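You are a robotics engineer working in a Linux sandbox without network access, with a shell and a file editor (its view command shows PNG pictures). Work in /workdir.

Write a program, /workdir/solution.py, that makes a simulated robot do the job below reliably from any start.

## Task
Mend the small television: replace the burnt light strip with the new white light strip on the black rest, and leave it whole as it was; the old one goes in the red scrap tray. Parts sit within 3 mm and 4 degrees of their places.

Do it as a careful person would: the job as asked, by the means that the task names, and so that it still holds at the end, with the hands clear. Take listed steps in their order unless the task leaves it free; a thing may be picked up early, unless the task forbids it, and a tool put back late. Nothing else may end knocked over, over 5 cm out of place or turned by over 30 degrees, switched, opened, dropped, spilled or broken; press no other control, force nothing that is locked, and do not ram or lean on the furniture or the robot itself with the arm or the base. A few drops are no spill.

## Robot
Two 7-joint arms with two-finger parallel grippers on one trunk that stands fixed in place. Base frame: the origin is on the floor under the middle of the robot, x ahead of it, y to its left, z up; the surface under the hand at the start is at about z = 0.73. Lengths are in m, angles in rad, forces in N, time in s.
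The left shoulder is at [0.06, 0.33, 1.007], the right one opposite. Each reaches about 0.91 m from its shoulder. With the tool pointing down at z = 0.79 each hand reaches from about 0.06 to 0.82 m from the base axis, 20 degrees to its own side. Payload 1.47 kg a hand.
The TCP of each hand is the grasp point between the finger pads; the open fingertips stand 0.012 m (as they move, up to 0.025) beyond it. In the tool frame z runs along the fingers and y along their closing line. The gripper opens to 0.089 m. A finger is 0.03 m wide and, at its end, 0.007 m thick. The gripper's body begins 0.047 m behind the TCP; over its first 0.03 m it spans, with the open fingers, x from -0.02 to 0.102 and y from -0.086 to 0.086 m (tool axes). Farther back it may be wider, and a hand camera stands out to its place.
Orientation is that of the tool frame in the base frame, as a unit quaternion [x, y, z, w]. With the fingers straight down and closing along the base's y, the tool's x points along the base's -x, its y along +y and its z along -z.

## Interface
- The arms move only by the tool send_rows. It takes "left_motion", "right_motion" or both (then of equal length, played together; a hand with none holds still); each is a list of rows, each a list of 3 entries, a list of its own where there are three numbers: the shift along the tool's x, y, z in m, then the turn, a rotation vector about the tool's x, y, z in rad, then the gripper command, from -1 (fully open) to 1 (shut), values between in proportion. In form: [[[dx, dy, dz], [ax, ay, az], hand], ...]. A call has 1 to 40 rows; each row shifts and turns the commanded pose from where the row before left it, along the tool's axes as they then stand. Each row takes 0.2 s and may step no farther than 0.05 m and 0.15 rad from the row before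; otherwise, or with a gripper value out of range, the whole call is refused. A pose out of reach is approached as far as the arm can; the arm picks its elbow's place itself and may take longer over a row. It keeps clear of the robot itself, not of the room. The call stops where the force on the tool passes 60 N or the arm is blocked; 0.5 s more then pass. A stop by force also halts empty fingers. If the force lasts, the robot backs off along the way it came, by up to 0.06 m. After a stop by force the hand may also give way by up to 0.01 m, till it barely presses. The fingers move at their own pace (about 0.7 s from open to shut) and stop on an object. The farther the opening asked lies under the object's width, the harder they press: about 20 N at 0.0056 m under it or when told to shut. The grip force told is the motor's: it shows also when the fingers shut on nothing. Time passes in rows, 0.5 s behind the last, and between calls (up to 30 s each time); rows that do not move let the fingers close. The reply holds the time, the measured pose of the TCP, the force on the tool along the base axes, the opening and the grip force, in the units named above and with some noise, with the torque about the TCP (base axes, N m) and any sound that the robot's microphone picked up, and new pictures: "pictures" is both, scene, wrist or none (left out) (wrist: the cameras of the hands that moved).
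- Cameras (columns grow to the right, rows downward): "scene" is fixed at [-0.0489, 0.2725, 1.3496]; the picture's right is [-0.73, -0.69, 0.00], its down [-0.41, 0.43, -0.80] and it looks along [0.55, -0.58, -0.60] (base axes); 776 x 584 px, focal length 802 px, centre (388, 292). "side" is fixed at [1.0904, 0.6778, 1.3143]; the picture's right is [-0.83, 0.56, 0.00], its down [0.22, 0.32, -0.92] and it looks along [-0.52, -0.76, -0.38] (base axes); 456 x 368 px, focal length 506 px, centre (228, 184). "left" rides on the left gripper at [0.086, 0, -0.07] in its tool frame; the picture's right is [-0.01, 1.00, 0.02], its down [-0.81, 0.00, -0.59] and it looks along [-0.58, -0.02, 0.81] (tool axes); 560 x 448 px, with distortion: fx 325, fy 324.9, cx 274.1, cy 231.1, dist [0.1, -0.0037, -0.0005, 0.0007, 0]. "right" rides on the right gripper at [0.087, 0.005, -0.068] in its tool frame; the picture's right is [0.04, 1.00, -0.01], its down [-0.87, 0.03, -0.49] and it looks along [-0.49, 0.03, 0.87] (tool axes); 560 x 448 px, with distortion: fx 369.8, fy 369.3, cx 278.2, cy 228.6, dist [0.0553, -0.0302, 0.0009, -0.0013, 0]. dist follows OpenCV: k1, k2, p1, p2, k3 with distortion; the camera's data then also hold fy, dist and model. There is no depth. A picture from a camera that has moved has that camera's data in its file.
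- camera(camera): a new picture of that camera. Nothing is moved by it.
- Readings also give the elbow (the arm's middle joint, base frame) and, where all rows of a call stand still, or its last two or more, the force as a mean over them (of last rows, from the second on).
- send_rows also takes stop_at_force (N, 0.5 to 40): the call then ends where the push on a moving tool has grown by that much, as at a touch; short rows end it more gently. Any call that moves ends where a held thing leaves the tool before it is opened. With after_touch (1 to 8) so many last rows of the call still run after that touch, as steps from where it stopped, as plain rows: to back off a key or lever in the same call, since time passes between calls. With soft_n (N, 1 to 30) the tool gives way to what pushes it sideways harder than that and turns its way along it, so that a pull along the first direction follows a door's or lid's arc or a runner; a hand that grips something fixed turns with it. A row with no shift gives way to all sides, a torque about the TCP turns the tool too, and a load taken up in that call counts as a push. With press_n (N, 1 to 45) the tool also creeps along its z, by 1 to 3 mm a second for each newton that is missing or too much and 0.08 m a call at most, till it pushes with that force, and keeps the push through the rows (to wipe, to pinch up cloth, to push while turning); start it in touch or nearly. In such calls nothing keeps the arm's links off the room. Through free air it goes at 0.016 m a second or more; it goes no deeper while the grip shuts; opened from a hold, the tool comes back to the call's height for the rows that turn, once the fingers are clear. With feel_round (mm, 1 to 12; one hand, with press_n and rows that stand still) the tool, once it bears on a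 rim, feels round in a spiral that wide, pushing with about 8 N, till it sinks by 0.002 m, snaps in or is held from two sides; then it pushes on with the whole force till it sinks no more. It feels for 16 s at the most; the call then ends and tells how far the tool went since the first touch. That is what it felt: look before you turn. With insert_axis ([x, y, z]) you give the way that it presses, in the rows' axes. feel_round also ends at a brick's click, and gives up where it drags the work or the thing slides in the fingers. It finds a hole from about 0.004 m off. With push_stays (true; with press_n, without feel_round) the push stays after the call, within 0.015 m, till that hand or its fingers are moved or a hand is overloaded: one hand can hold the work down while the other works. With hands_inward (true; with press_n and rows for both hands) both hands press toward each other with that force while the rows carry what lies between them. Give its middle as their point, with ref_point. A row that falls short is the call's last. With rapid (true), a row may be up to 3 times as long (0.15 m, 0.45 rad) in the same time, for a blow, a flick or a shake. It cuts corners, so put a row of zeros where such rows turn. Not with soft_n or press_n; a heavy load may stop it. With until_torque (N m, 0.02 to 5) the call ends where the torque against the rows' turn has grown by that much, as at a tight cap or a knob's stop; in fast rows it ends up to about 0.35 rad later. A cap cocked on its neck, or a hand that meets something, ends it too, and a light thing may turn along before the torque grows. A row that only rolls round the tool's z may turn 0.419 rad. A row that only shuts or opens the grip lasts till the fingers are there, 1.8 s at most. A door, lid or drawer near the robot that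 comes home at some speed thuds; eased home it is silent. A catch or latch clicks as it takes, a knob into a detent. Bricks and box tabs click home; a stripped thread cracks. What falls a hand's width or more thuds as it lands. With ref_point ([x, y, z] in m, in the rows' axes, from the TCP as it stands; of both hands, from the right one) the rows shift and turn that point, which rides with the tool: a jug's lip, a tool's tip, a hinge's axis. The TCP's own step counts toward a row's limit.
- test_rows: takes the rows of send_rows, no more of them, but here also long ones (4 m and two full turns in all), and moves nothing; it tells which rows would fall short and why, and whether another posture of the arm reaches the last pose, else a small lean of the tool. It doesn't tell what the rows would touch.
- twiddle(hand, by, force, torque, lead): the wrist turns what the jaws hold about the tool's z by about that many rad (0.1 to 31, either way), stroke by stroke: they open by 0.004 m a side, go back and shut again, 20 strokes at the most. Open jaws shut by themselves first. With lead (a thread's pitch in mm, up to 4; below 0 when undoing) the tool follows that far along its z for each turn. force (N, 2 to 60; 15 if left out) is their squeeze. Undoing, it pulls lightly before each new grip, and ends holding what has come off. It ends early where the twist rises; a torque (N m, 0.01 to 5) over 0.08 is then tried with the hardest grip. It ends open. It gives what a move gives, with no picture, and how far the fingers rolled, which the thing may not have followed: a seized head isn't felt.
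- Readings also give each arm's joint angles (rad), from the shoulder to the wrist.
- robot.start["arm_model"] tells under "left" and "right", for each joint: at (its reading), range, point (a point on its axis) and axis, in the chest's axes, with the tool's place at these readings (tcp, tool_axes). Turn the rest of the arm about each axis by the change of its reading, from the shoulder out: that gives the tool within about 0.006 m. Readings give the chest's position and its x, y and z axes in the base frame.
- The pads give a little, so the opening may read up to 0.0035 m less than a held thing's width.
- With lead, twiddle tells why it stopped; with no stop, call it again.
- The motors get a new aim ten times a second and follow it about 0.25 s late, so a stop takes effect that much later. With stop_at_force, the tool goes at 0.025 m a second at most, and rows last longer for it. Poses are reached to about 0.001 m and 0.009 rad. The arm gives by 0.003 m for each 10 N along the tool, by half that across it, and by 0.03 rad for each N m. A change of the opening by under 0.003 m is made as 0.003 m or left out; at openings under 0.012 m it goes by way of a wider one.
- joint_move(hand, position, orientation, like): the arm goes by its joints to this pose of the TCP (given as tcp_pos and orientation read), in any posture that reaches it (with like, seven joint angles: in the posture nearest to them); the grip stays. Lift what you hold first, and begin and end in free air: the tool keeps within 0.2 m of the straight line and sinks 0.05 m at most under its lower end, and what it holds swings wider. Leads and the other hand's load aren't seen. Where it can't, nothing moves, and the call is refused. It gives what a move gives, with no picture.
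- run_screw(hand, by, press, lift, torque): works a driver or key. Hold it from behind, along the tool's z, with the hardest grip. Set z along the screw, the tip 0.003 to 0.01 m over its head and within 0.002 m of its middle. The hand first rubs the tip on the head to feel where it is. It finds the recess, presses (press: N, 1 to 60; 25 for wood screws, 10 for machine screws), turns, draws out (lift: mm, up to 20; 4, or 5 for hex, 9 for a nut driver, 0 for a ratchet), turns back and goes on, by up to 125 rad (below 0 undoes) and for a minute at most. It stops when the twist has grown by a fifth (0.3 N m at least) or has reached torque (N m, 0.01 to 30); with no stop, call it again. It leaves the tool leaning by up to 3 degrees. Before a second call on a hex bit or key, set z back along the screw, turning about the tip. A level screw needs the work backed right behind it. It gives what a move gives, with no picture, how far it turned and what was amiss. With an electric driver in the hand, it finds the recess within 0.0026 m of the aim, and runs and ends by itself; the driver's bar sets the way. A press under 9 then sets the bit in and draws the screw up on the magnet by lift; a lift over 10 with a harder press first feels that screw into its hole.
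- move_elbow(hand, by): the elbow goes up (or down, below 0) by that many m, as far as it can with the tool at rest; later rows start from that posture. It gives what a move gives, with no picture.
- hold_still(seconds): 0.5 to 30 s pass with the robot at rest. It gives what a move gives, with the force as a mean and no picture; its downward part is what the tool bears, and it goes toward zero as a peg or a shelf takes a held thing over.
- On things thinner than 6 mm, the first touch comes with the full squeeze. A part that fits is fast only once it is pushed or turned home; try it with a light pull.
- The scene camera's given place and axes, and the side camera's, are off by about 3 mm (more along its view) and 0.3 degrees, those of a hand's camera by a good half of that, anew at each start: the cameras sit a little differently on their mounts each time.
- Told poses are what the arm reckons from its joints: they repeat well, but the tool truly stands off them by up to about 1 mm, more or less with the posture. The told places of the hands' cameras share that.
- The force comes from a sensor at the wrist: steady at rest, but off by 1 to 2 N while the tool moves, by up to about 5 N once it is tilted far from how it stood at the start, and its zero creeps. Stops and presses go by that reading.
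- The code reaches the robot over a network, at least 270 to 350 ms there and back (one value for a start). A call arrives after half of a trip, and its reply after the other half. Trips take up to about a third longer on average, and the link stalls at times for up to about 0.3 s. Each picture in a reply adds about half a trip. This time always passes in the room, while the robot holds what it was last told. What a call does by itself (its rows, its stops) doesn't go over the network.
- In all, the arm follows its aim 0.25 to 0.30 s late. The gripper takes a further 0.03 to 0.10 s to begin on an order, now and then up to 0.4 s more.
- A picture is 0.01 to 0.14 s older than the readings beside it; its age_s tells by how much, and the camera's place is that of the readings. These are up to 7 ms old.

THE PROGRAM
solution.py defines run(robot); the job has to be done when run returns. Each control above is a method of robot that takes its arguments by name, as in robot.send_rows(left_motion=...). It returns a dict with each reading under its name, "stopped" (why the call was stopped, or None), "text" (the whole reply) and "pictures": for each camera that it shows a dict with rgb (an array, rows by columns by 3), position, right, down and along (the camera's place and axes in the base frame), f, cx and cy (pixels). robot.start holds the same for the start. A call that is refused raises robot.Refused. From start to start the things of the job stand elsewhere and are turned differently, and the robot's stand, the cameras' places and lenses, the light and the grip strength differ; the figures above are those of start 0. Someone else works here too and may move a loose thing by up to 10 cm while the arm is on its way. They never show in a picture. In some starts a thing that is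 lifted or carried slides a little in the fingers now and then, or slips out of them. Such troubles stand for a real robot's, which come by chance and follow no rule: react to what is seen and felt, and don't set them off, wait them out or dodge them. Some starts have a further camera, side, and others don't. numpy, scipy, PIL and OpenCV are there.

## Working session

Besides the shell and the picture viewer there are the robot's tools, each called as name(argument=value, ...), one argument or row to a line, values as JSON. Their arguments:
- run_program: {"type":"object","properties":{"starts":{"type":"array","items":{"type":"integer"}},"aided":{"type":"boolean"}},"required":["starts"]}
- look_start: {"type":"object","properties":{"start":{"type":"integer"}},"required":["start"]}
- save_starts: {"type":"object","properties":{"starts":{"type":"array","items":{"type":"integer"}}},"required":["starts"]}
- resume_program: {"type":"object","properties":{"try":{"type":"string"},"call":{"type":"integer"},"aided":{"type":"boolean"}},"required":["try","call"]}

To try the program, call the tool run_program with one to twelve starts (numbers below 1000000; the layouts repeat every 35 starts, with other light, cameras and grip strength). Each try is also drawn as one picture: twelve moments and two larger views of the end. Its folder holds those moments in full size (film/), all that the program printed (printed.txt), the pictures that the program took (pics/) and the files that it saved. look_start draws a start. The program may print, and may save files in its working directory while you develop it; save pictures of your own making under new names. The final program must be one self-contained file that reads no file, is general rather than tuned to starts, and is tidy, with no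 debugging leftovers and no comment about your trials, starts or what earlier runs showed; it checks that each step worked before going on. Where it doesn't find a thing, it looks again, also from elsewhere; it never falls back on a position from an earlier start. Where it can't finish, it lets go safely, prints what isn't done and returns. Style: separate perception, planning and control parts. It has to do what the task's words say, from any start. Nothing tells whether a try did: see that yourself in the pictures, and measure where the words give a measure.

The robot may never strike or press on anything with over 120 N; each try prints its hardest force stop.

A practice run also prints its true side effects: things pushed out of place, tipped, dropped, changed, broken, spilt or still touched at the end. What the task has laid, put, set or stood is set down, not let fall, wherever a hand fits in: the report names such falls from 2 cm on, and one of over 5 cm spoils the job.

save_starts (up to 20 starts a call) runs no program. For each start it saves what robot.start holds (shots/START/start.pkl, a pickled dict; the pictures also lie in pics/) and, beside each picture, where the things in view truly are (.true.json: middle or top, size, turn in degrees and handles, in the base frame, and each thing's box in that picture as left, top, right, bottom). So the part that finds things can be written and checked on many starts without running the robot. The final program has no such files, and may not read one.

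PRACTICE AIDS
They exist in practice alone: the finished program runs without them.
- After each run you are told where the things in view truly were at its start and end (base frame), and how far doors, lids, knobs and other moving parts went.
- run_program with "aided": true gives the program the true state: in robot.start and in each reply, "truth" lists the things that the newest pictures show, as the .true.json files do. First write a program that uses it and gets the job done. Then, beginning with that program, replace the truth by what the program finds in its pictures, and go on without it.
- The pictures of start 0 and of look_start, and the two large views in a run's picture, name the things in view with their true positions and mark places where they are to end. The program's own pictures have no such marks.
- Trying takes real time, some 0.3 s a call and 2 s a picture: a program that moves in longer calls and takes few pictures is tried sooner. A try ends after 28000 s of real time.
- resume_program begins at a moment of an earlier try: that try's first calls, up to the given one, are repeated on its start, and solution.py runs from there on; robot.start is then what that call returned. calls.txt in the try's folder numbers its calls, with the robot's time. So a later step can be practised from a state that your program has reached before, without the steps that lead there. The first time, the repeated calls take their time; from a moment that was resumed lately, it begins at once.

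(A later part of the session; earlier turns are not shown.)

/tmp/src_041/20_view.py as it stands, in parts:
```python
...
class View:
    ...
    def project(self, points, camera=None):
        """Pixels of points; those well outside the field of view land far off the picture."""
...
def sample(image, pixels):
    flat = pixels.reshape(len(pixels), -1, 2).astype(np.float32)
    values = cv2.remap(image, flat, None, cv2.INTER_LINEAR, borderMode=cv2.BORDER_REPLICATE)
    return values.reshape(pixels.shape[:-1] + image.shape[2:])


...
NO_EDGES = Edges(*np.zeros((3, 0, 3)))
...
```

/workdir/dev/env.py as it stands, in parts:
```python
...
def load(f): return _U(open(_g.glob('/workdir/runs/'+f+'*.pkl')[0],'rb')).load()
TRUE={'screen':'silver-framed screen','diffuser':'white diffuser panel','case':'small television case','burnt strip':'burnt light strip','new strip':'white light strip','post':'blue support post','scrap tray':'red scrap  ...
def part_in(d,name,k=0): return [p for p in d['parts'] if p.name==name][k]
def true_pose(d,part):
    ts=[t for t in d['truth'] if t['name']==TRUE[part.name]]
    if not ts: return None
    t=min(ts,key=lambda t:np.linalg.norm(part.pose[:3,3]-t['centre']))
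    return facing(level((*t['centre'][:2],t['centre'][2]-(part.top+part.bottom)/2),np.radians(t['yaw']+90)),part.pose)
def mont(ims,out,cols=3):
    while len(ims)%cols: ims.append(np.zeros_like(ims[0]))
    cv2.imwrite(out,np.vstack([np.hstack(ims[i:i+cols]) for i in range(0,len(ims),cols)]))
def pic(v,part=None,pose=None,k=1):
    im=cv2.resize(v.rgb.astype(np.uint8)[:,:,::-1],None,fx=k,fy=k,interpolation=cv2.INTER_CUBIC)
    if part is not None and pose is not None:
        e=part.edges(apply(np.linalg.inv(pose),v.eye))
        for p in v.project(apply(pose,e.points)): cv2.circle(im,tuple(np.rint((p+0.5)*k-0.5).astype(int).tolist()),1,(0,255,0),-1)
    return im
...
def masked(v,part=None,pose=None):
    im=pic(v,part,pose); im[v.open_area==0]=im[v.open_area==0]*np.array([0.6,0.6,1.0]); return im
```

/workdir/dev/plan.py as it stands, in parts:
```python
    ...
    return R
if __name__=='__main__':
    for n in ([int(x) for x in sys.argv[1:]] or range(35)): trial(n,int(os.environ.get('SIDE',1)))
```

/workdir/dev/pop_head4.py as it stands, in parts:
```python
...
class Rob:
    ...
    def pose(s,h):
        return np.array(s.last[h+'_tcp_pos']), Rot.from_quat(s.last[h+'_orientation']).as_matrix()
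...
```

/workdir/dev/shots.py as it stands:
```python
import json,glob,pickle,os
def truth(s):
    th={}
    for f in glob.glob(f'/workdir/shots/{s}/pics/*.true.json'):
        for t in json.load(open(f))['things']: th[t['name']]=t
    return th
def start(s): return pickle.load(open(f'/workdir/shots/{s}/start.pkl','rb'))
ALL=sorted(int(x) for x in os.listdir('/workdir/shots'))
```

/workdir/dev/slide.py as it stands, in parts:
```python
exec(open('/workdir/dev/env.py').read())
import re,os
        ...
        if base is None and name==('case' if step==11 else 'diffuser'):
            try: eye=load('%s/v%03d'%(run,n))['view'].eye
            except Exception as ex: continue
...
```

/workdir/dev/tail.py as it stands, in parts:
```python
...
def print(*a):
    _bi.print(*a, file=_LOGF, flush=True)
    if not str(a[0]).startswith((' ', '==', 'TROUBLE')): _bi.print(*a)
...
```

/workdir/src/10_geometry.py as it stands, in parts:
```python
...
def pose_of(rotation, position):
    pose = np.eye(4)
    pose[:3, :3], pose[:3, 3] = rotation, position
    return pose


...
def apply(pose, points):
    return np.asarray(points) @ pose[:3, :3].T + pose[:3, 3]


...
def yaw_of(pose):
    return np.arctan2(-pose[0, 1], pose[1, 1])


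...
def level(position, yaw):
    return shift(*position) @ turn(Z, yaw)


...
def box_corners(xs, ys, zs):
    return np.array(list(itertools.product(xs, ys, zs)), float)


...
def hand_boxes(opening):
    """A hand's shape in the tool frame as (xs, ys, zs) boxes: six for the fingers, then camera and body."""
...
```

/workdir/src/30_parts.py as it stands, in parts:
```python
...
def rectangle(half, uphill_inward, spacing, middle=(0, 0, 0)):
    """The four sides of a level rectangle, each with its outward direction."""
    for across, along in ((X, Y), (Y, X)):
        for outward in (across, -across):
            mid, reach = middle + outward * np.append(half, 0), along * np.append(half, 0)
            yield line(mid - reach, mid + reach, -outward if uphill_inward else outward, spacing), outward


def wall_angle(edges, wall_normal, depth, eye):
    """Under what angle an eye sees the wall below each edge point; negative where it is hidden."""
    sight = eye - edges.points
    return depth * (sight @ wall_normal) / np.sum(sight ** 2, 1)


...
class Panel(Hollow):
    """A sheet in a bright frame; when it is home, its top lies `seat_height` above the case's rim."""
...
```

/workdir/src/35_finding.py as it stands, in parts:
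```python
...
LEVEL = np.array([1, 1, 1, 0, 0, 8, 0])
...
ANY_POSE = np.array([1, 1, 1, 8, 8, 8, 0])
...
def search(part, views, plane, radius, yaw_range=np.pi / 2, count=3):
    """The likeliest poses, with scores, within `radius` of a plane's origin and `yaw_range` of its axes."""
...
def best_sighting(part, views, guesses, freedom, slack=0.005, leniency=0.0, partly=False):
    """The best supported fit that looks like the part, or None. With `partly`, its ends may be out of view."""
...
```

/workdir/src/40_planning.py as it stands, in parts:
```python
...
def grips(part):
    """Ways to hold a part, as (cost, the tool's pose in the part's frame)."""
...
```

View /tmp/m.png

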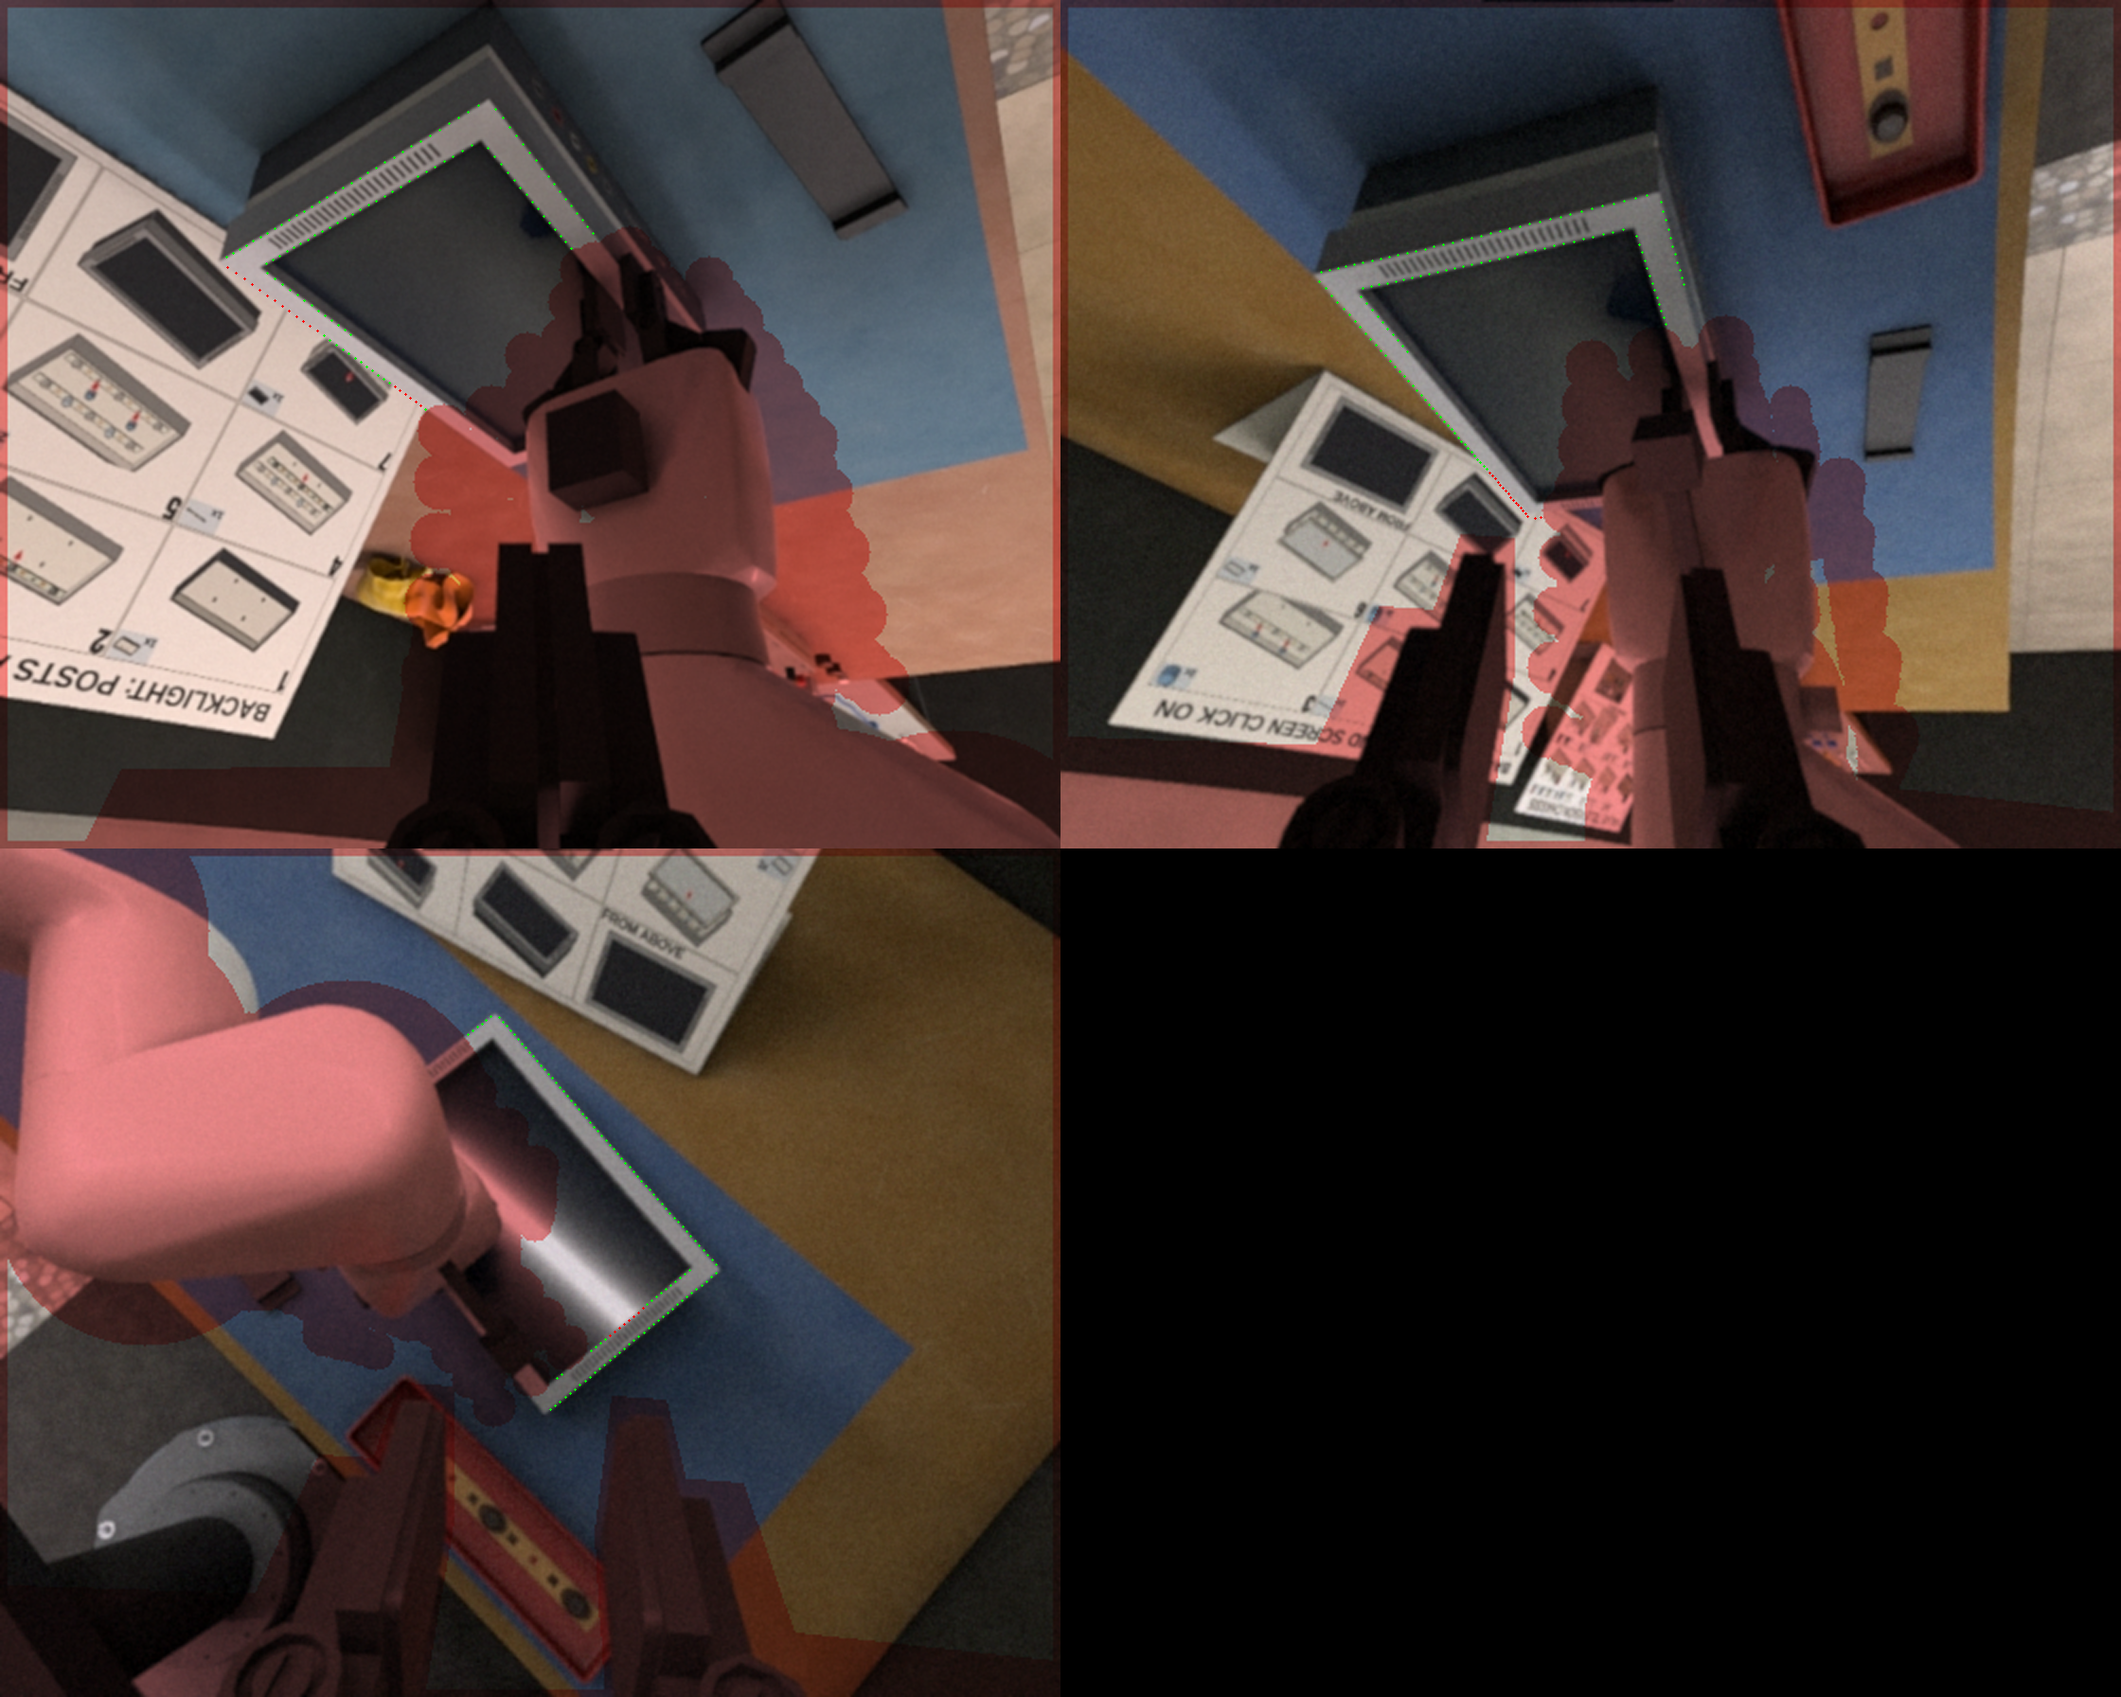

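```bash
cd /workdir && cat > dev/heldset.py <<'EOF'
exec(open('/workdir/dev/env.py').read())
import re,os
seqs=[]
for d in sorted(_g.glob('/workdir/runs/04[0-9]_*')+_g.glob('/workdir/runs/053_*')):
    if not os.path.exists(d+'/log.txt'): continue
    run=os.path.basename(d); step=None; base=None; k=0
    for l in open(d+'/log.txt'):
        m=re.match(r'== step (\d+)',l)
        if m: step=int(m[1]); base=None; k=0; watcher=None; carried=False; continue
        if step not in (11,12): continue
        if 'short' in l or 'TROUBLE' in l or 'left the' in l or 'DROP ' in l: k=99
        if base and re.search(r'w0\.0(08|09|1[0-5])',l): carried=True
        m=re.match(r'\s+(\d+) look (\w+)',l)
        if m:
            n,cam=int(m[1]),m[2]
            if base and cam==watcher and k<3 and carried: k+=1; base[3].append(n)
            continue
        m=re.match(r'\s+saw (\w+) .*ERR',l)
        if m and base is None and m[1]==('case' if step==11 else 'diffuser') and k==0:
            watcher=cam; base=(run,step,n,[]); seqs.append(base)
seqs=[s for s in seqs if s[3]]
pickle.dump(seqs,open('/workdir/dev/heldset.pkl','wb')); print(len(seqs))
EOF
python dev/heldset.py
cat > dev/held.py <<'EOF'
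exec(open('/workdir/dev/env.py').read())
seqs=pickle.load(open('/workdir/dev/heldset.pkl','rb'))
data=[]
for run,step,n,ns in seqs:
    try:
        b=load('%s/v%03d'%(run,n)); hs=[load('%s/v%03d'%(run,k)) for k in ns]
        bp=part_in(b,'case' if step==11 else 'diffuser'); hp=[part_in(h,'diffuser' if step==11 else 'screen') for h in hs]
        bt=true_pose(b,bp); ht=[true_pose(h,p) for h,p in zip(hs,hp)]
        if bt is None or any(t is None for t in ht): continue
        if np.linalg.norm(hp[0].pose[:3,3]-ht[0][:3,3])>0.02: continue
        data.append((run,step,b['view'],bp,bt,[h['view'] for h in hs],hp[0],ht))
    except Exception as e: print(run,e)
print(len(data))
SL=[0.012]
def edges(self, eye=None):
    found = NO_EDGES
    for half, sign, depth in ((self.half, 1, self.side_height), (self.half - self.rim, -1, self.depth)):
        for side, outward in rectangle(half, sign > 0, 0.005):
            if eye is not None:
                angle = wall_angle(side, sign * outward, depth, eye)
                side = side[(angle < 0.001) | (angle > SL[0])]
            found += side
    return found
Panel.edges=edges
def ev(name,free,chain,sliver=0.012,bfree=None,show=False):
    SL[0]=sliver; out={11:[],12:[]}; rng=np.random.default_rng(0)
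    for run,step,bv,bp,bt,hv,hp,ht in data:
        off=hp.pose[:3,3]-ht[0][:3,3]
        g=bp.pose; f=LEVEL if step==11 else ANY_POSE
        if bfree is not None:
            g=level((*g[:2,3],bt[2,3]+KZ[step]+rng.normal(0,0.0007)),yaw_of(g)); f=bfree
        s=best_sighting(bp,[bv],[g],f,0.006,0.3)
        if s is None: continue
        eb=s.pose[:3,3]-bt[:3,3]; guess=hp.pose; sh=0
        for k,(v,t) in enumerate(zip(hv,ht)):
            nominal=pose_of(hp.pose[:3,:3],t[:3,3]+off)
            if not chain or k==0: guess=nominal
            else: guess=pose_of(hp.pose[:3,:3],t[:3,3]+e)
            s=best_sighting(hp,[v],[guess],free,0.006,0.3) if free is not None else None
            e=(s.pose if s else guess)[:3,3]-t[:3,3]
        out[step].append((1000*np.linalg.norm((e-eb)[:2]),1000*(e-eb)[2]))
        if show and out[step][-1][0]>2: print('    ',run,step,(1000*e).round(1),(1000*eb).round(1),s and (s.support,round(s.share,2)))
    for step,a in out.items():
        a=np.array(a); print('%-28s'%name,step,len(a),'xy',np.quantile(a[:,0],[.5,.75,.9,.97,1]).round(1),'dz',np.quantile(a[:,1],[0,.1,.5,.9,1]).round(1))
KZ={}
for step in (11,12):
    a=np.array([1000*(hp.pose[:3,3]-ht[0][:3,3]) for run,st,bv,bp,bt,hv,hp,ht in data if st==step]); print(step,'kin z',np.quantile(a[:,2],[0,.1,.5,.9,1]).round(1)); KZ[step]=0
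if __name__=='__main__':
    ev('chained',ANY_POSE,True)
    ev('blind',None,False)
    ev('recentred',ANY_POSE,False)
    ev('recentred sl6',ANY_POSE,False,0.006)
    ev('recentred sl0',ANY_POSE,False,0.0)
    ev('tight',np.array([1,1,.3,3,3,8,0]),False)
    ev('tight sl6',np.array([1,1,.3,3,3,8,0]),False,0.006)
    ev('tight both sl6',np.array([1,1,.3,3,3,8,0]),False,0.006,np.array([1,1,.3,0,0,8,0]))
    ev('level base sl6',ANY_POSE,False,0.006,LEVEL)
EOF
time python dev/held.py
```

```text
123
123
11 kin z [-2.3 -1.4 -0.2  2.3 10.1]
12 kin z [-2.4 -1.5 -0.4  3.6  8.7]
chained                      11 56 xy [0.7 1.1 1.9 3.4 5.3] dz [-1.2 -0.5  0.9  1.9  5.7]
chained                      12 67 xy [0.7 1.1 1.7 2.3 3.1] dz [-2.6 -1.2 -0.3  2.1  4.6]
blind                        11 56 xy [2.6 3.5 4.3 5.  6.1] dz [-4.6 -3.   0.2  4.4  8.5]
blind                        12 67 xy [2.2 3.2 4.3 5.6 7.1] dz [-6.2 -3.5 -0.2  3.3  5.5]
recentred                    11 56 xy [0.8 1.1 1.9 3.1 4.2] dz [-1.6 -0.6  0.8  1.9  5.7]
recentred                    12 67 xy [0.7 1.2 1.6 2.5 3.1] dz [-5.7 -1.4 -0.2  1.7  6.1]
recentred sl6                11 56 xy [0.8 1.  2.  3.1 5.4] dz [-1.4 -0.6  0.7  1.7  5.7]
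recentred sl6                12 67 xy [0.8 1.1 2.  2.6 5.9] dz [-4.6 -1.5 -0.2  1.7  6.1]
recentred sl0                11 56 xy [0.8 1.1 1.7 3.2 5.4] dz [-1.4 -0.3  0.6  1.9  5.7]
recentred sl0                12 67 xy [0.7 1.1 2.2 3.2 5.8] dz [-4.8 -1.4 -0.1  1.6  5.7]
tight                        11 56 xy [0.8 1.4 2.5 4.4 6.2] dz [-3.3 -1.3  0.6  2.9  7.2]
tight                        12 67 xy [0.9 1.3 2.4 3.7 5.4] dz [-6.1 -2.1 -0.2  2.3  5.8]
tight sl6                    11 56 xy [0.8 1.2 2.  3.3 5.8] dz [-3.2 -1.3  0.5  2.3  5.7]
tight sl6                    12 67 xy [0.8 1.2 2.3 3.3 5.8] dz [-5.6 -1.8 -0.1  2.5  5. ]
tight both sl6               11 56 xy [0.8 1.2 1.6 3.4 4.2] dz [-2.8 -0.9  0.5  1.6  4.4]
tight both sl6               12 67 xy [0.8 1.3 2.1 3.  6.2] dz [-4.6 -1.5 -0.   2.   5.1]
level base sl6               11 56 xy [0.8 1.  2.1 3.2 5. ] dz [-1.4 -0.5  0.7  1.6  5.4]
level base sl6               12 67 xy [0.8 1.  1.8 2.9 6.4] dz [-4.7 -1.3 -0.2  1.9  6.1]
real	2m55.310s
user	2m53.060s
sys	0m1.636s
```

```bash
cd /workdir && awk '/== step 2/{f=1} /== step 3/{exit} f' runs/053_start732/log.txt | sed -e 's/q3=[-0-9.]* q7=[-0-9.]*//' | cut -c1-140 | awk '/== step/{n++} n==1||n==6' | head -110
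```

```text
== step 2 take off the screen: call 5 t10 cpu 13
  6 send_ l2 t22 p[0.3849, -0.0722, 1.0785] F[-0.02, 0.05, -0.01] w0.0000   [-0.02, -0.01, 0.0]
  7 joint l t25 p[0.5232, -0.2246, 0.8793] F[0.1, 0.1, 0.4] w0.0000   [0.01, 0.03, -0.01]
  8 send_ l1 t26 p[0.5229, -0.2237, 0.8552] F[-0.1, -0.1, 0.1] w0.0000   [0.03, 0.0, 0.02]
  9 send_ r2 t28 p[0.5886, -0.4079, 1.1799] F[-0.05, 0.15, -0.05] w0.0360   [-0.02, 0.01, -0.01]
  10 send_ r10 t31 p[0.6431, -0.3143, 0.8751] F[-0.1, 0.6, 0.0] w0.0360   [-0.07, -0.02, 0.0]
  11 look right
     saw screen [ 0.6005 -0.4439  0.8003] [-41.2  -0.2  -0.1] size 0.9925 n106 1.00 moved [ 1.3 -1.4  3.1] ERR [ 0.4 -1.9  1.9] -0.2
  12 send_ r2 t33 p[0.6446, -0.3165, 0.8354] F[-0.3, 0.3, -0.1] w0.0360   [-0.05, -0.04, 0.01]
  13 send_ r16 t38 p[0.6442, -0.3164, 0.8141] F[-0.4, 0.2, 0.9] w0.0360  ['touch'] [-0.06, -0.03, 0.0]
  14 send_ r1 t39 p[0.644, -0.3162, 0.815] F[-0.4, 0.2, -0.2] w0.0360   [-0.03, -0.05, 0.01]
  15 send_ r2 t40 p[0.644, -0.3159, 0.8151] F[-0.16, 0.64, 0.0] w0.0135   [-0.03, -0.06, 0.03]
  16 send_ l1 t42 p[0.5249, -0.2251, 0.8566] F[-0.7, -0.4, 0.9] w0.0000   [0.09, -0.02, 0.07]
  17 send_ l7 t44 p[0.5936, -0.2859, 0.7769] F[-0.2, 0.1, 0.0] w0.0000   [0.01, -0.02, 0.0]
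  18 send_ l15 t46 p[0.5963, -0.2886, 0.7771] F[-0.2, -0.1, 0.5] w0.0000  ['touch'] [0.06, 0.02, 0.02]
  19 send_ l7 t48 p[0.5961, -0.2899, 0.7791] F[-4.75, 4.23, 3.7] w0.0000   [-0.03, -0.04, -0.01]
          r p[0.6435, -0.3183, 0.8177] F[4.8, -3.68, -8.2] w0.0135
  20 send_ l5 t50 p[0.5959, -0.2913, 0.7797] F[-7.89, 6.79, 6.91] w0.0000   [-0.04, -0.05, 0.0]
          r p[0.6432, -0.3198, 0.8186] F[8.04, -5.85, -11.02] w0.0135
  21 send_ l5 t52 p[0.5963, -0.292, 0.7784] F[-9.5, 7.82, 8.77] w0.0000   [-0.07, -0.1, 0.0]
          r p[0.6432, -0.3209, 0.8196] F[9.55, -6.89, -12.86] w0.0135
  22 send_ l5 t54 p[0.5969, -0.2928, 0.7768] F[-9.86, 8.31, 9.34] w0.0000   [-0.05, -0.08, 0.01]
          r p[0.6426, -0.3206, 0.8207] F[10.07, -7.29, -13.27] w0.0135
  23 send_ l5 t56 p[0.5976, -0.2931, 0.775] F[-10.14, 8.71, 9.11] w0.0000   [-0.04, -0.09, 0.03]
          r p[0.6418, -0.3197, 0.8209] F[10.21, -7.66, -13.29] w0.0135
  24 send_ l5 t58 p[0.5979, -0.2933, 0.7746] F[-11.08, 9.59, 9.63] w0.0000   [-0.07, -0.07, 0.0]
          r p[0.6415, -0.3195, 0.8211] F[11.31, -8.16, -13.7] w0.0135
  25 send_ l5 t60 p[0.5977, -0.2953, 0.774] F[-14.35, 11.22, 11.32] w0.0000   [-0.08, -0.08, -0.01]
          r p[0.6412, -0.3211, 0.821] F[13.94, -9.7, -14.52] w0.0135
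  26 send_ l5 t62 p[0.598, -0.2959, 0.7742] F[-15.49, 12.46, 12.05] w0.0000   [-0.08, -0.11, 0.0]
          r p[0.6411, -0.3216, 0.8217] F[14.87, -11.01, -15.31] w0.0135
  27 send_ l5 t64 p[0.5981, -0.2961, 0.7733] F[-16.46, 13.53, 12.44] w0.0000   [-0.1, -0.08, -0.01]
          r p[0.641, -0.3217, 0.8212] F[15.95, -11.98, -15.68] w0.0135
  28 send_ l5 t66 p[0.6042, -0.2958, 0.7638] F[-4.19, 3.47, 3.46] w0.0000  ['stopped in row 5 (right hand): the held thing left the tool; th
          r p[0.6358, -0.309, 0.8271] F[3.71, -3.22, -3.47] w0.0000
  29 send_ l8 t68 p[0.5937, -0.2866, 0.776] F[-0.11, 0.07, 0.19] w0.0000   [0.02, -0.01, 0.01]
          r p[0.644, -0.3161, 0.8271] F[-0.12, 0.35, 0.06] w0.0000
  30 send_ l7 t70 p[0.5247, -0.2251, 0.8559] F[-0.1, 0.1, 0.0] w0.0000   [0.0, 0.0, 0.0]
  31 send_ r33 t73 p[0.6446, -0.316, 0.8223] F[-0.1, 0.3, 1.0] w0.0000  ['touch'] [-0.05, 0.0, 0.01]
  32 send_ r2 t74 p[0.6439, -0.3164, 0.8223] F[0.29, 0.63, 0.38] w0.0360   [-0.07, 0.03, 0.0]
  33 send_ r3 t76 p[0.6442, -0.3165, 0.8819] F[0.1, 0.1, -0.2] w0.0360   [-0.01, 0.01, 0.0]
  34 send_ r7 t79 p[0.5794, -0.412, 1.0578] F[0.4, 0.2, -0.3] w0.0360   [-0.02, 0.05, -0.02]
  35 look right
     saw screen [ 0.6008 -0.4507  0.7972] [-42.8   0.1  -0.1] size 0.9925 n172 1.00 moved [-0. -0.  0.] ERR [-0.1 -0.8 -1.2] 0.2
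  36 send_ r2 t83 p[0.5775, -0.4179, 1.0073] F[-0.2, 0.2, -0.2] w0.0360   [-0.02, -0.04, 0.0]
  37 look right
     saw screen [ 0.6008 -0.4508  0.7971] [-42.8   0.   -0. ] size 0.9925 n162 1.00 moved [0. 0. 0.] ERR [-0.2 -0.8 -1.3] 0.2
TROUBLE take off the screen -> its catch doesn't let go
Couldn't take off the screen: its catch doesn't let go.
  38 send_ l1 t87 p[0.5255, -0.2255, 0.8805] F[-0.2, 0.0, 0.4] w0.0000   [0.03, 0.01, 0.01]
  39 joint l t90 p[0.3447, 0.2368, 1.0766] F[0.2, -0.2, 0.0] w0.0000   [0.03, 0.03, 0.01]
  40 send_ r8 t93 p[0.3592, -0.3456, 1.0766] F[0.2, 0.2, -0.1] w0.0360   [-0.03, 0.03, 0.01]
== step 2 take off the screen: call 170 t375 cpu 54
  171 joint l t379 p[0.5533, -0.2523, 0.8798] F[0.2, 0.2, 0.2] w0.0000   [0.0, 0.04, -0.02]
  172 send_ l1 t380 p[0.5524, -0.2533, 0.8544] F[0.0, -0.5, 0.3] w0.0000   [0.1, 0.04, 0.02]
  173 joint r t385 p[0.665, -0.3568, 0.8823] F[-0.2, 0.7, 0.1] w0.0360   [-0.1, -0.03, 0.01]
  174 send_ r1 t386 p[0.6649, -0.3571, 0.8763] F[0.3, 0.5, -0.1] w0.0360   [-0.06, 0.03, 0.01]
  175 look right
     saw screen [ 0.6083 -0.4802  0.8003] [-46.8  -0.1  -0. ] size 0.9925 n104 1.00 moved [ 1.4 -2.5  3. ] ERR [ 1.3 -2.2  1.9] 0.2
  176 send_ r2 t388 p[0.6666, -0.3593, 0.8374] F[0.2, 0.4, 0.3] w0.0360   [-0.06, 0.01, 0.01]
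  177 send_ r16 t392 p[0.6665, -0.3593, 0.8156] F[0.2, 0.3, 0.8] w0.0360  ['touch'] [-0.06, 0.05, 0.01]
  178 send_ r1 t393 p[0.6665, -0.3593, 0.8165] F[0.1, 0.3, 0.4] w0.0360   [-0.04, -0.01, 0.01]
  179 send_ r2 t395 p[0.6666, -0.3592, 0.8166] F[0.07, 0.47, 0.49] w0.0135   [0.03, 0.14, 0.14]
  180 send_ l1 t396 p[0.5543, -0.2556, 0.8559] F[0.0, -0.3, 0.2] w0.0000   [0.07, 0.03, 0.01]
  181 send_ l7 t398 p[0.6164, -0.3225, 0.7758] F[0.1, -0.3, -0.2] w0.0000   [0.04, 0.01, 0.01]
  182 send_ l15 t400 p[0.6189, -0.3256, 0.7762] F[0.2, -0.1, 0.0] w0.0000  ['touch'] [0.01, 0.02, -0.03]
  183 send_ l7 t403 p[0.6195, -0.3265, 0.778] F[-6.11, 5.81, 3.16] w0.0000   [0.05, 0.01, 0.0]
          r p[0.6663, -0.3618, 0.8191] F[6.44, -5.02, -7.3] w0.0135
  184 send_ l5 t405 p[0.6206, -0.3288, 0.7797] F[-10.14, 8.59, 6.49] w0.0000   [0.01, -0.05, -0.01]
          r p[0.6669, -0.3645, 0.8213] F[9.77, -7.97, -10.48] w0.0135
  185 send_ l5 t406 p[0.6207, -0.3293, 0.778] F[-10.29, 7.48, 7.01] w0.0000   [0.0, -0.01, -0.04]
          r p[0.6657, -0.3629, 0.8214] F[10.06, -7.54, -11.09] w0.0135
  186 send_ l5 t409 p[0.6208, -0.3263, 0.7697] F[-2.35, 1.62, 2.15] w0.0000  ['heard: pop'] [0.09, 0.04, 0.03]
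          r p[0.6632, -0.3554, 0.8269] F[2.1, -1.72, -3.43] w0.0135
  187 send_ l8 t411 p[0.6166, -0.3228, 0.7757] F[0.18, -0.19, 0.2] w0.0000   [0.07, 0.04, 0.01]
          r p[0.666, -0.3593, 0.8266] F[-0.18, 0.82, -0.41] w0.0135
  188 send_ l7 t414 p[0.5537, -0.2558, 0.8559] F[-0.1, -0.5, -0.2] w0.0000   [0.06, -0.01, 0.04]
  189 send_ r33 t416 p[0.666, -0.3585, 0.8231] F[-0.3, 0.6, 0.9] w0.0135  ['touch'] [0.01, -0.03, 0.01]
     short screen 38.5
  190 send_ r2 t417 p[0.666, -0.3593, 0.8232] F[-0.16, 0.32, 0.13] w0.0360   [-0.04, -0.03, 0.0]
  191 send_ r3 t419 p[0.6662, -0.3592, 0.8828] F[0.0, 0.3, -0.6] w0.0360   [-0.03, 0.02, 0.01]
  192 joint r t427 p[0.5562, -0.4246, 0.8822] F[0.0, 0.0, -0.3] w0.0360   [0.01, -0.01, -0.01]
  193 look right
     saw screen [ 0.6113 -0.4815  0.7994] [-47.5  -0.5  -0.2] size 0.9925 n112 1.00 moved [ 2.8 -1.3 -4.7] ERR [ 1.2 -0.4  0. ] -0.5
  194 send_ r2 t429 p[0.56, -0.4254, 0.8352] F[0.3, 0.3, 0.4] w0.0360   [-0.03, 0.03, -0.01]
  195 send_ r16 t433 p[0.5601, -0.4249, 0.8153] F[-0.1, 0.5, 0.6] w0.0360  ['touch'] [-0.05, -0.02, 0.0]
  196 send_ r1 t434 p[0.5603, -0.4252, 0.8165] F[-0.2, 0.7, 0.5] w0.0360   [-0.09, -0.03, 0.0]
  197 send_ r2 t436 p[0.5603, -0.4251, 0.8165] F[-0.26, 0.72, 0.46] w0.0135   [-0.04, -0.01, -0.01]
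  198 send_ r5 t438 p[0.5591, -0.4243, 0.8197] F[0.04, 0.74, -1.47] w0.0135   [-0.02, 0.06, -0.01]
  199 send_ r5 t440 p[0.5586, -0.4241, 0.8226] F[-0.06, 0.4, -1.45] w0.0135   [0.04, 0.05, -0.01]
  200 send_ r5 t442 p[0.5594, -0.4242, 0.8251] F[0.0, 0.39, -1.57] w0.0135   [0.02, 0.06, -0.01]
  201 send_ r5 t443 p[0.5591, -0.424, 0.8287] F[-0.17, 0.34, -1.6] w0.0135   [0.04, 0.05, -0.01]
  202 send_ r5 t445 p[0.559, -0.423, 0.8315] F[0.17, 0.4, -1.58] w0.0135   [0.04, 0.1, 0.0]
  203 send_ r5 t447 p[0.5597, -0.4229, 0.8345] F[-0.39, 0.28, -1.36] w0.0135   [0.05, 0.0, 0.0]
  204 send_ r5 t449 p[0.5593, -0.4227, 0.8376] F[0.0, 0.25, -1.75] w0.0135   [0.05, 0.08, -0.01]
  205 send_ r5 t451 p[0.5593, -0.4226, 0.8413] F[-0.31, 0.13, -1.7] w0.0135   [0.06, 0.02, -0.01]
  206 send_ r5 t453 p[0.5592, -0.4226, 0.8438] F[0.05, 0.27, -1.5] w0.0135   [0.05, 0.09, -0.01]
  207 send_ r5 t455 p[0.5591, -0.4225, 0.8469] F[-0.01, 0.13, -1.29] w0.0135   [0.07, 0.06, -0.01]
  208 send_ l1 t457 p[0.5534, -0.2555, 0.8788] F[0.4, 0.0, 0.0] w0.0000   [0.02, 0.05, -0.04]
  209 joint l t459 p[0.5826, 0.1598, 0.9369] F[0.4, -0.4, 0.5] w0.0000   [0.07, 0.07, -0.01]
  210 send_ r18 t464 p[0.7038, -0.1153, 0.821] F[-0.4, 0.1, -1.2] w0.0135   [0.07, 0.0, 0.0]
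  211 send_ r1 t465 p[0.7032, -0.115, 0.8201] F[-0.2, 0.4, -1.2] w0.0135   [0.02, 0.04, -0.01]
  212 send_ r29 t471 p[0.7044, -0.1148, 0.7834] F[0.1, 0.3, 0.3] w0.0135  ['touch'] [-0.08, 0.03, 0.02]
     short screen 0.4
  213 send_ r2 t473 p[0.7044, -0.1149, 0.7834] F[-0.12, 0.2, 0.21] w0.0360   [-0.03, -0.03, 0.0]
  214 send_ r3 t474 p[0.7041, -0.1147, 0.8437] F[0.1, 0.3, 0.2] w0.0360   [-0.03, 0.02, 0.0]
  215 look right
     saw screen [ 0.7575 -0.1702  0.767 ] [-46.7  -0.7  -0.2] size 0.9925 n138 1.00 moved [1.4 0.1 1.5] ERR [1.4 0.9 0.6] 0.3
```

```bash
cd /workdir && grep -n -B1 "n3[0-9] 1.00" runs/053_start732/log.txt | grep look | head; cat > /tmp/a.py <<'EOF'
exec(open('/workdir/dev/env.py').read())
import re
L=open('/workdir/runs/053_start732/log.txt').read().split('\n')
ns=[int(L[i-1].split()[0]) for i,l in enumerate(L) if re.search(r'MISSED (diffuser|screen).*n3\d 1.00',l) and 'look' in L[i-1]]
print(ns)
mont([masked(load('053_start732/v%03d'%n)['view']) for n in ns[:4]],'/tmp/m.png',2)
EOF
python /tmp/a.py
```

```text
381-  263 look right
399-  275 look right
531-  372 look left
569-  399 look left
607-  426 look left
717-  505 look left
812-  572 look left
[372, 399, 426, 505, 572]
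```

View /tmp/m.png

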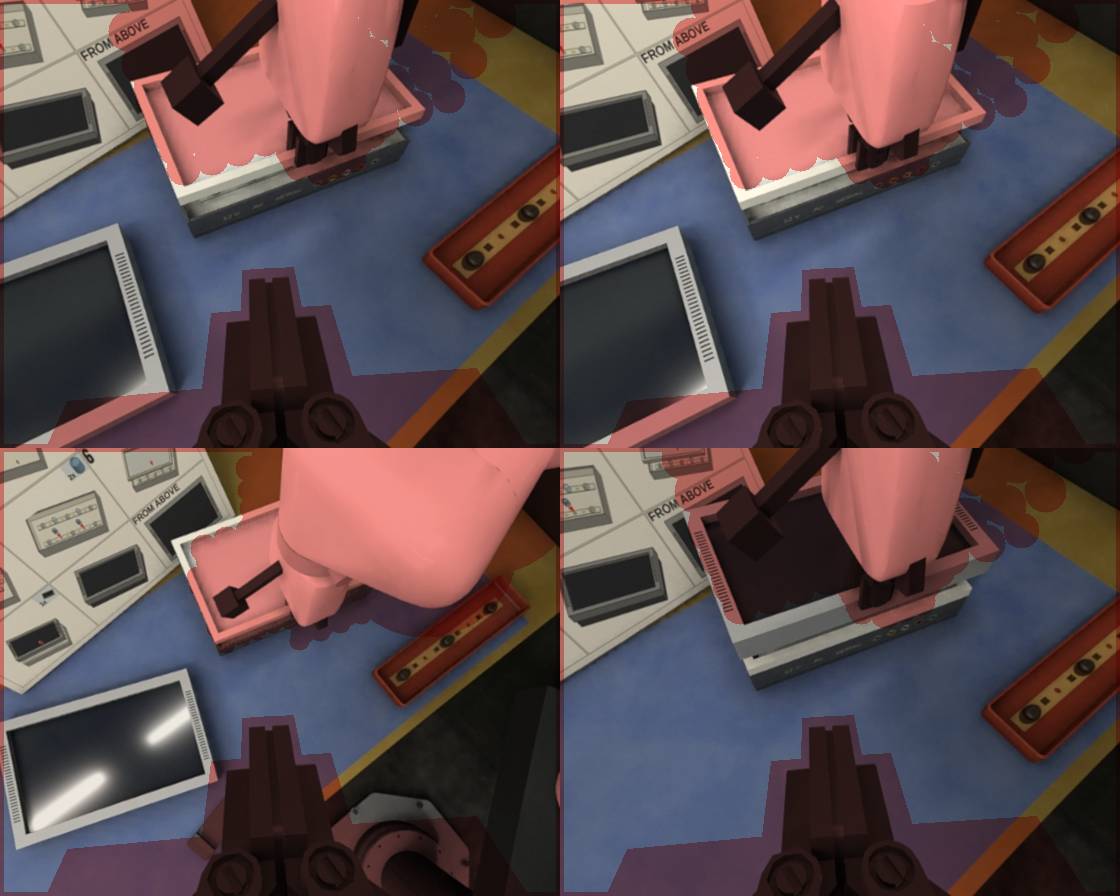

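```bash
cd /workdir && grep -B3 -E "^  (372|426|505) look" runs/053_start732/log.txt | cut -c1-150; cat > /tmp/a.py <<'EOF'
exec(open('/workdir/dev/env.py').read())
import re
ims=[]
for run,n,name in (('053_start732',372,'diffuser'),('053_start732',426,'diffuser'),('053_start732',505,'screen'),('053_start724',287,'screen'),('053_start710',292,'screen'),('053_start710',204,'screen')):
    L=open('/workdir/runs/%s/log.txt'%run).read().split('\n')
    l=[l for l in L if l.startswith('  %d send'%(n-1))][0]
    p=np.array(eval(re.search(r' p(\[.*?\])',l)[1])); w=float(re.search(r' w(0\.\d+)',l)[1])
    d=load('%s/v%03d'%(run,n)); v=d['view']; part=part_in(d,name)
    gs=sorted(grips(part),key=lambda g:np.linalg.norm((part.pose@g[1])[:3,3]-p))[:2]
    def dark(g):
        px=v.project(apply(part.pose@g[1],[(0.088,0,-0.085)])); return sample(v.rgb,px).sum()
    tool=part.pose@min(gs,key=dark)[1]
    im=pic(v)
    for b in hand_boxes(w):
        cv2.polylines(im,[cv2.convexHull(np.rint(v.project(apply(tool,box_corners(*b)))).astype(np.int32))],True,(0,0,255),1)
    ims.append(im)
mont(ims,'/tmp/m.png',3)
EOF
python /tmp/a.py
```

```text
  369 send_ r2 t784 p[0.7041, -0.1172, 0.7995] F[-0.3, 0.64, 0.36] w0.0088 q3=0.01 q7=-0.43 
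  370 send_ r18 t789 p[0.5615, -0.4309, 0.8325] F[-0.4, 0.4, -2.1] w0.0092 q3=-0.09 q7=-0.97 
  371 joint l t792 p[0.5259, -0.2198, 0.9776] F[0.0, 0.2, 0.2] w0.0000 q3=0.04 q7=-1.71 
  372 look left
--
  423 send_ r2 t914 p[0.7065, -0.1169, 0.7992] F[-0.32, 0.44, 0.29] w0.0088 q3=0.02 q7=-0.42 
  424 send_ r18 t918 p[0.561, -0.4314, 0.8311] F[-0.1, 0.6, -2.3] w0.0092 q3=-0.08 q7=-0.97 
  425 joint l t921 p[0.5389, -0.2215, 1.1836] F[0.1, 0.3, 0.4] w0.0000 q3=0.03 q7=-0.47 
  426 look left
--
  502 send_ r2 t1071 p[0.6979, -0.0955, 0.7838] F[-0.27, 0.4, 0.09] w0.0135 q3=0.01 q7=-0.29 
  503 send_ r20 t1076 p[0.5616, -0.4304, 0.8586] F[-0.4, 0.5, -1.4] w0.0135 q3=-0.09 q7=-0.95 
  504 joint l t1079 p[0.5284, -0.2214, 0.9899] F[0.3, 0.2, 0.1] w0.0000 q3=0.05 q7=-1.64 
  505 look leftTraceback (most recent call last):
  File "/tmp/a.py", line 6, in <module>
    l=[l for l in L if l.startswith('  %d send'%(n-1))][0]
      ~~~~~~~~~~~~~~~~~~~~~~~~~~~~~~~~~~~~~~~~~~~~~~~~~^^^
IndexError: list index out of range
```

View /tmp/m.png

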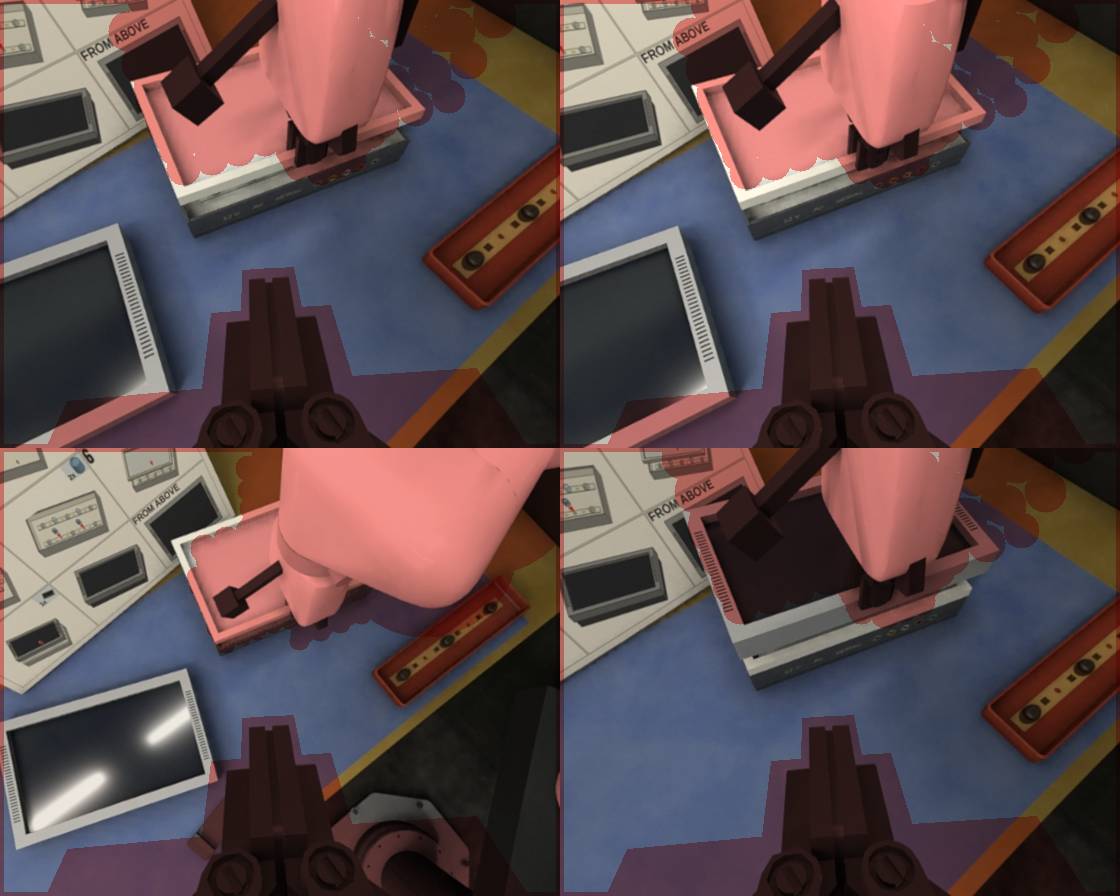

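```bash
cd /workdir && sed -i "s/l=\[l for l in L if l.startswith('  %d send'%(n-1))\]\[0\]/l=[l for l in L if l.startswith(('  %d send'%(n-1),'  %d send'%(n-2)))][-1]/" /tmp/a.py && python /tmp/a.py
```

```text
(no output)
```

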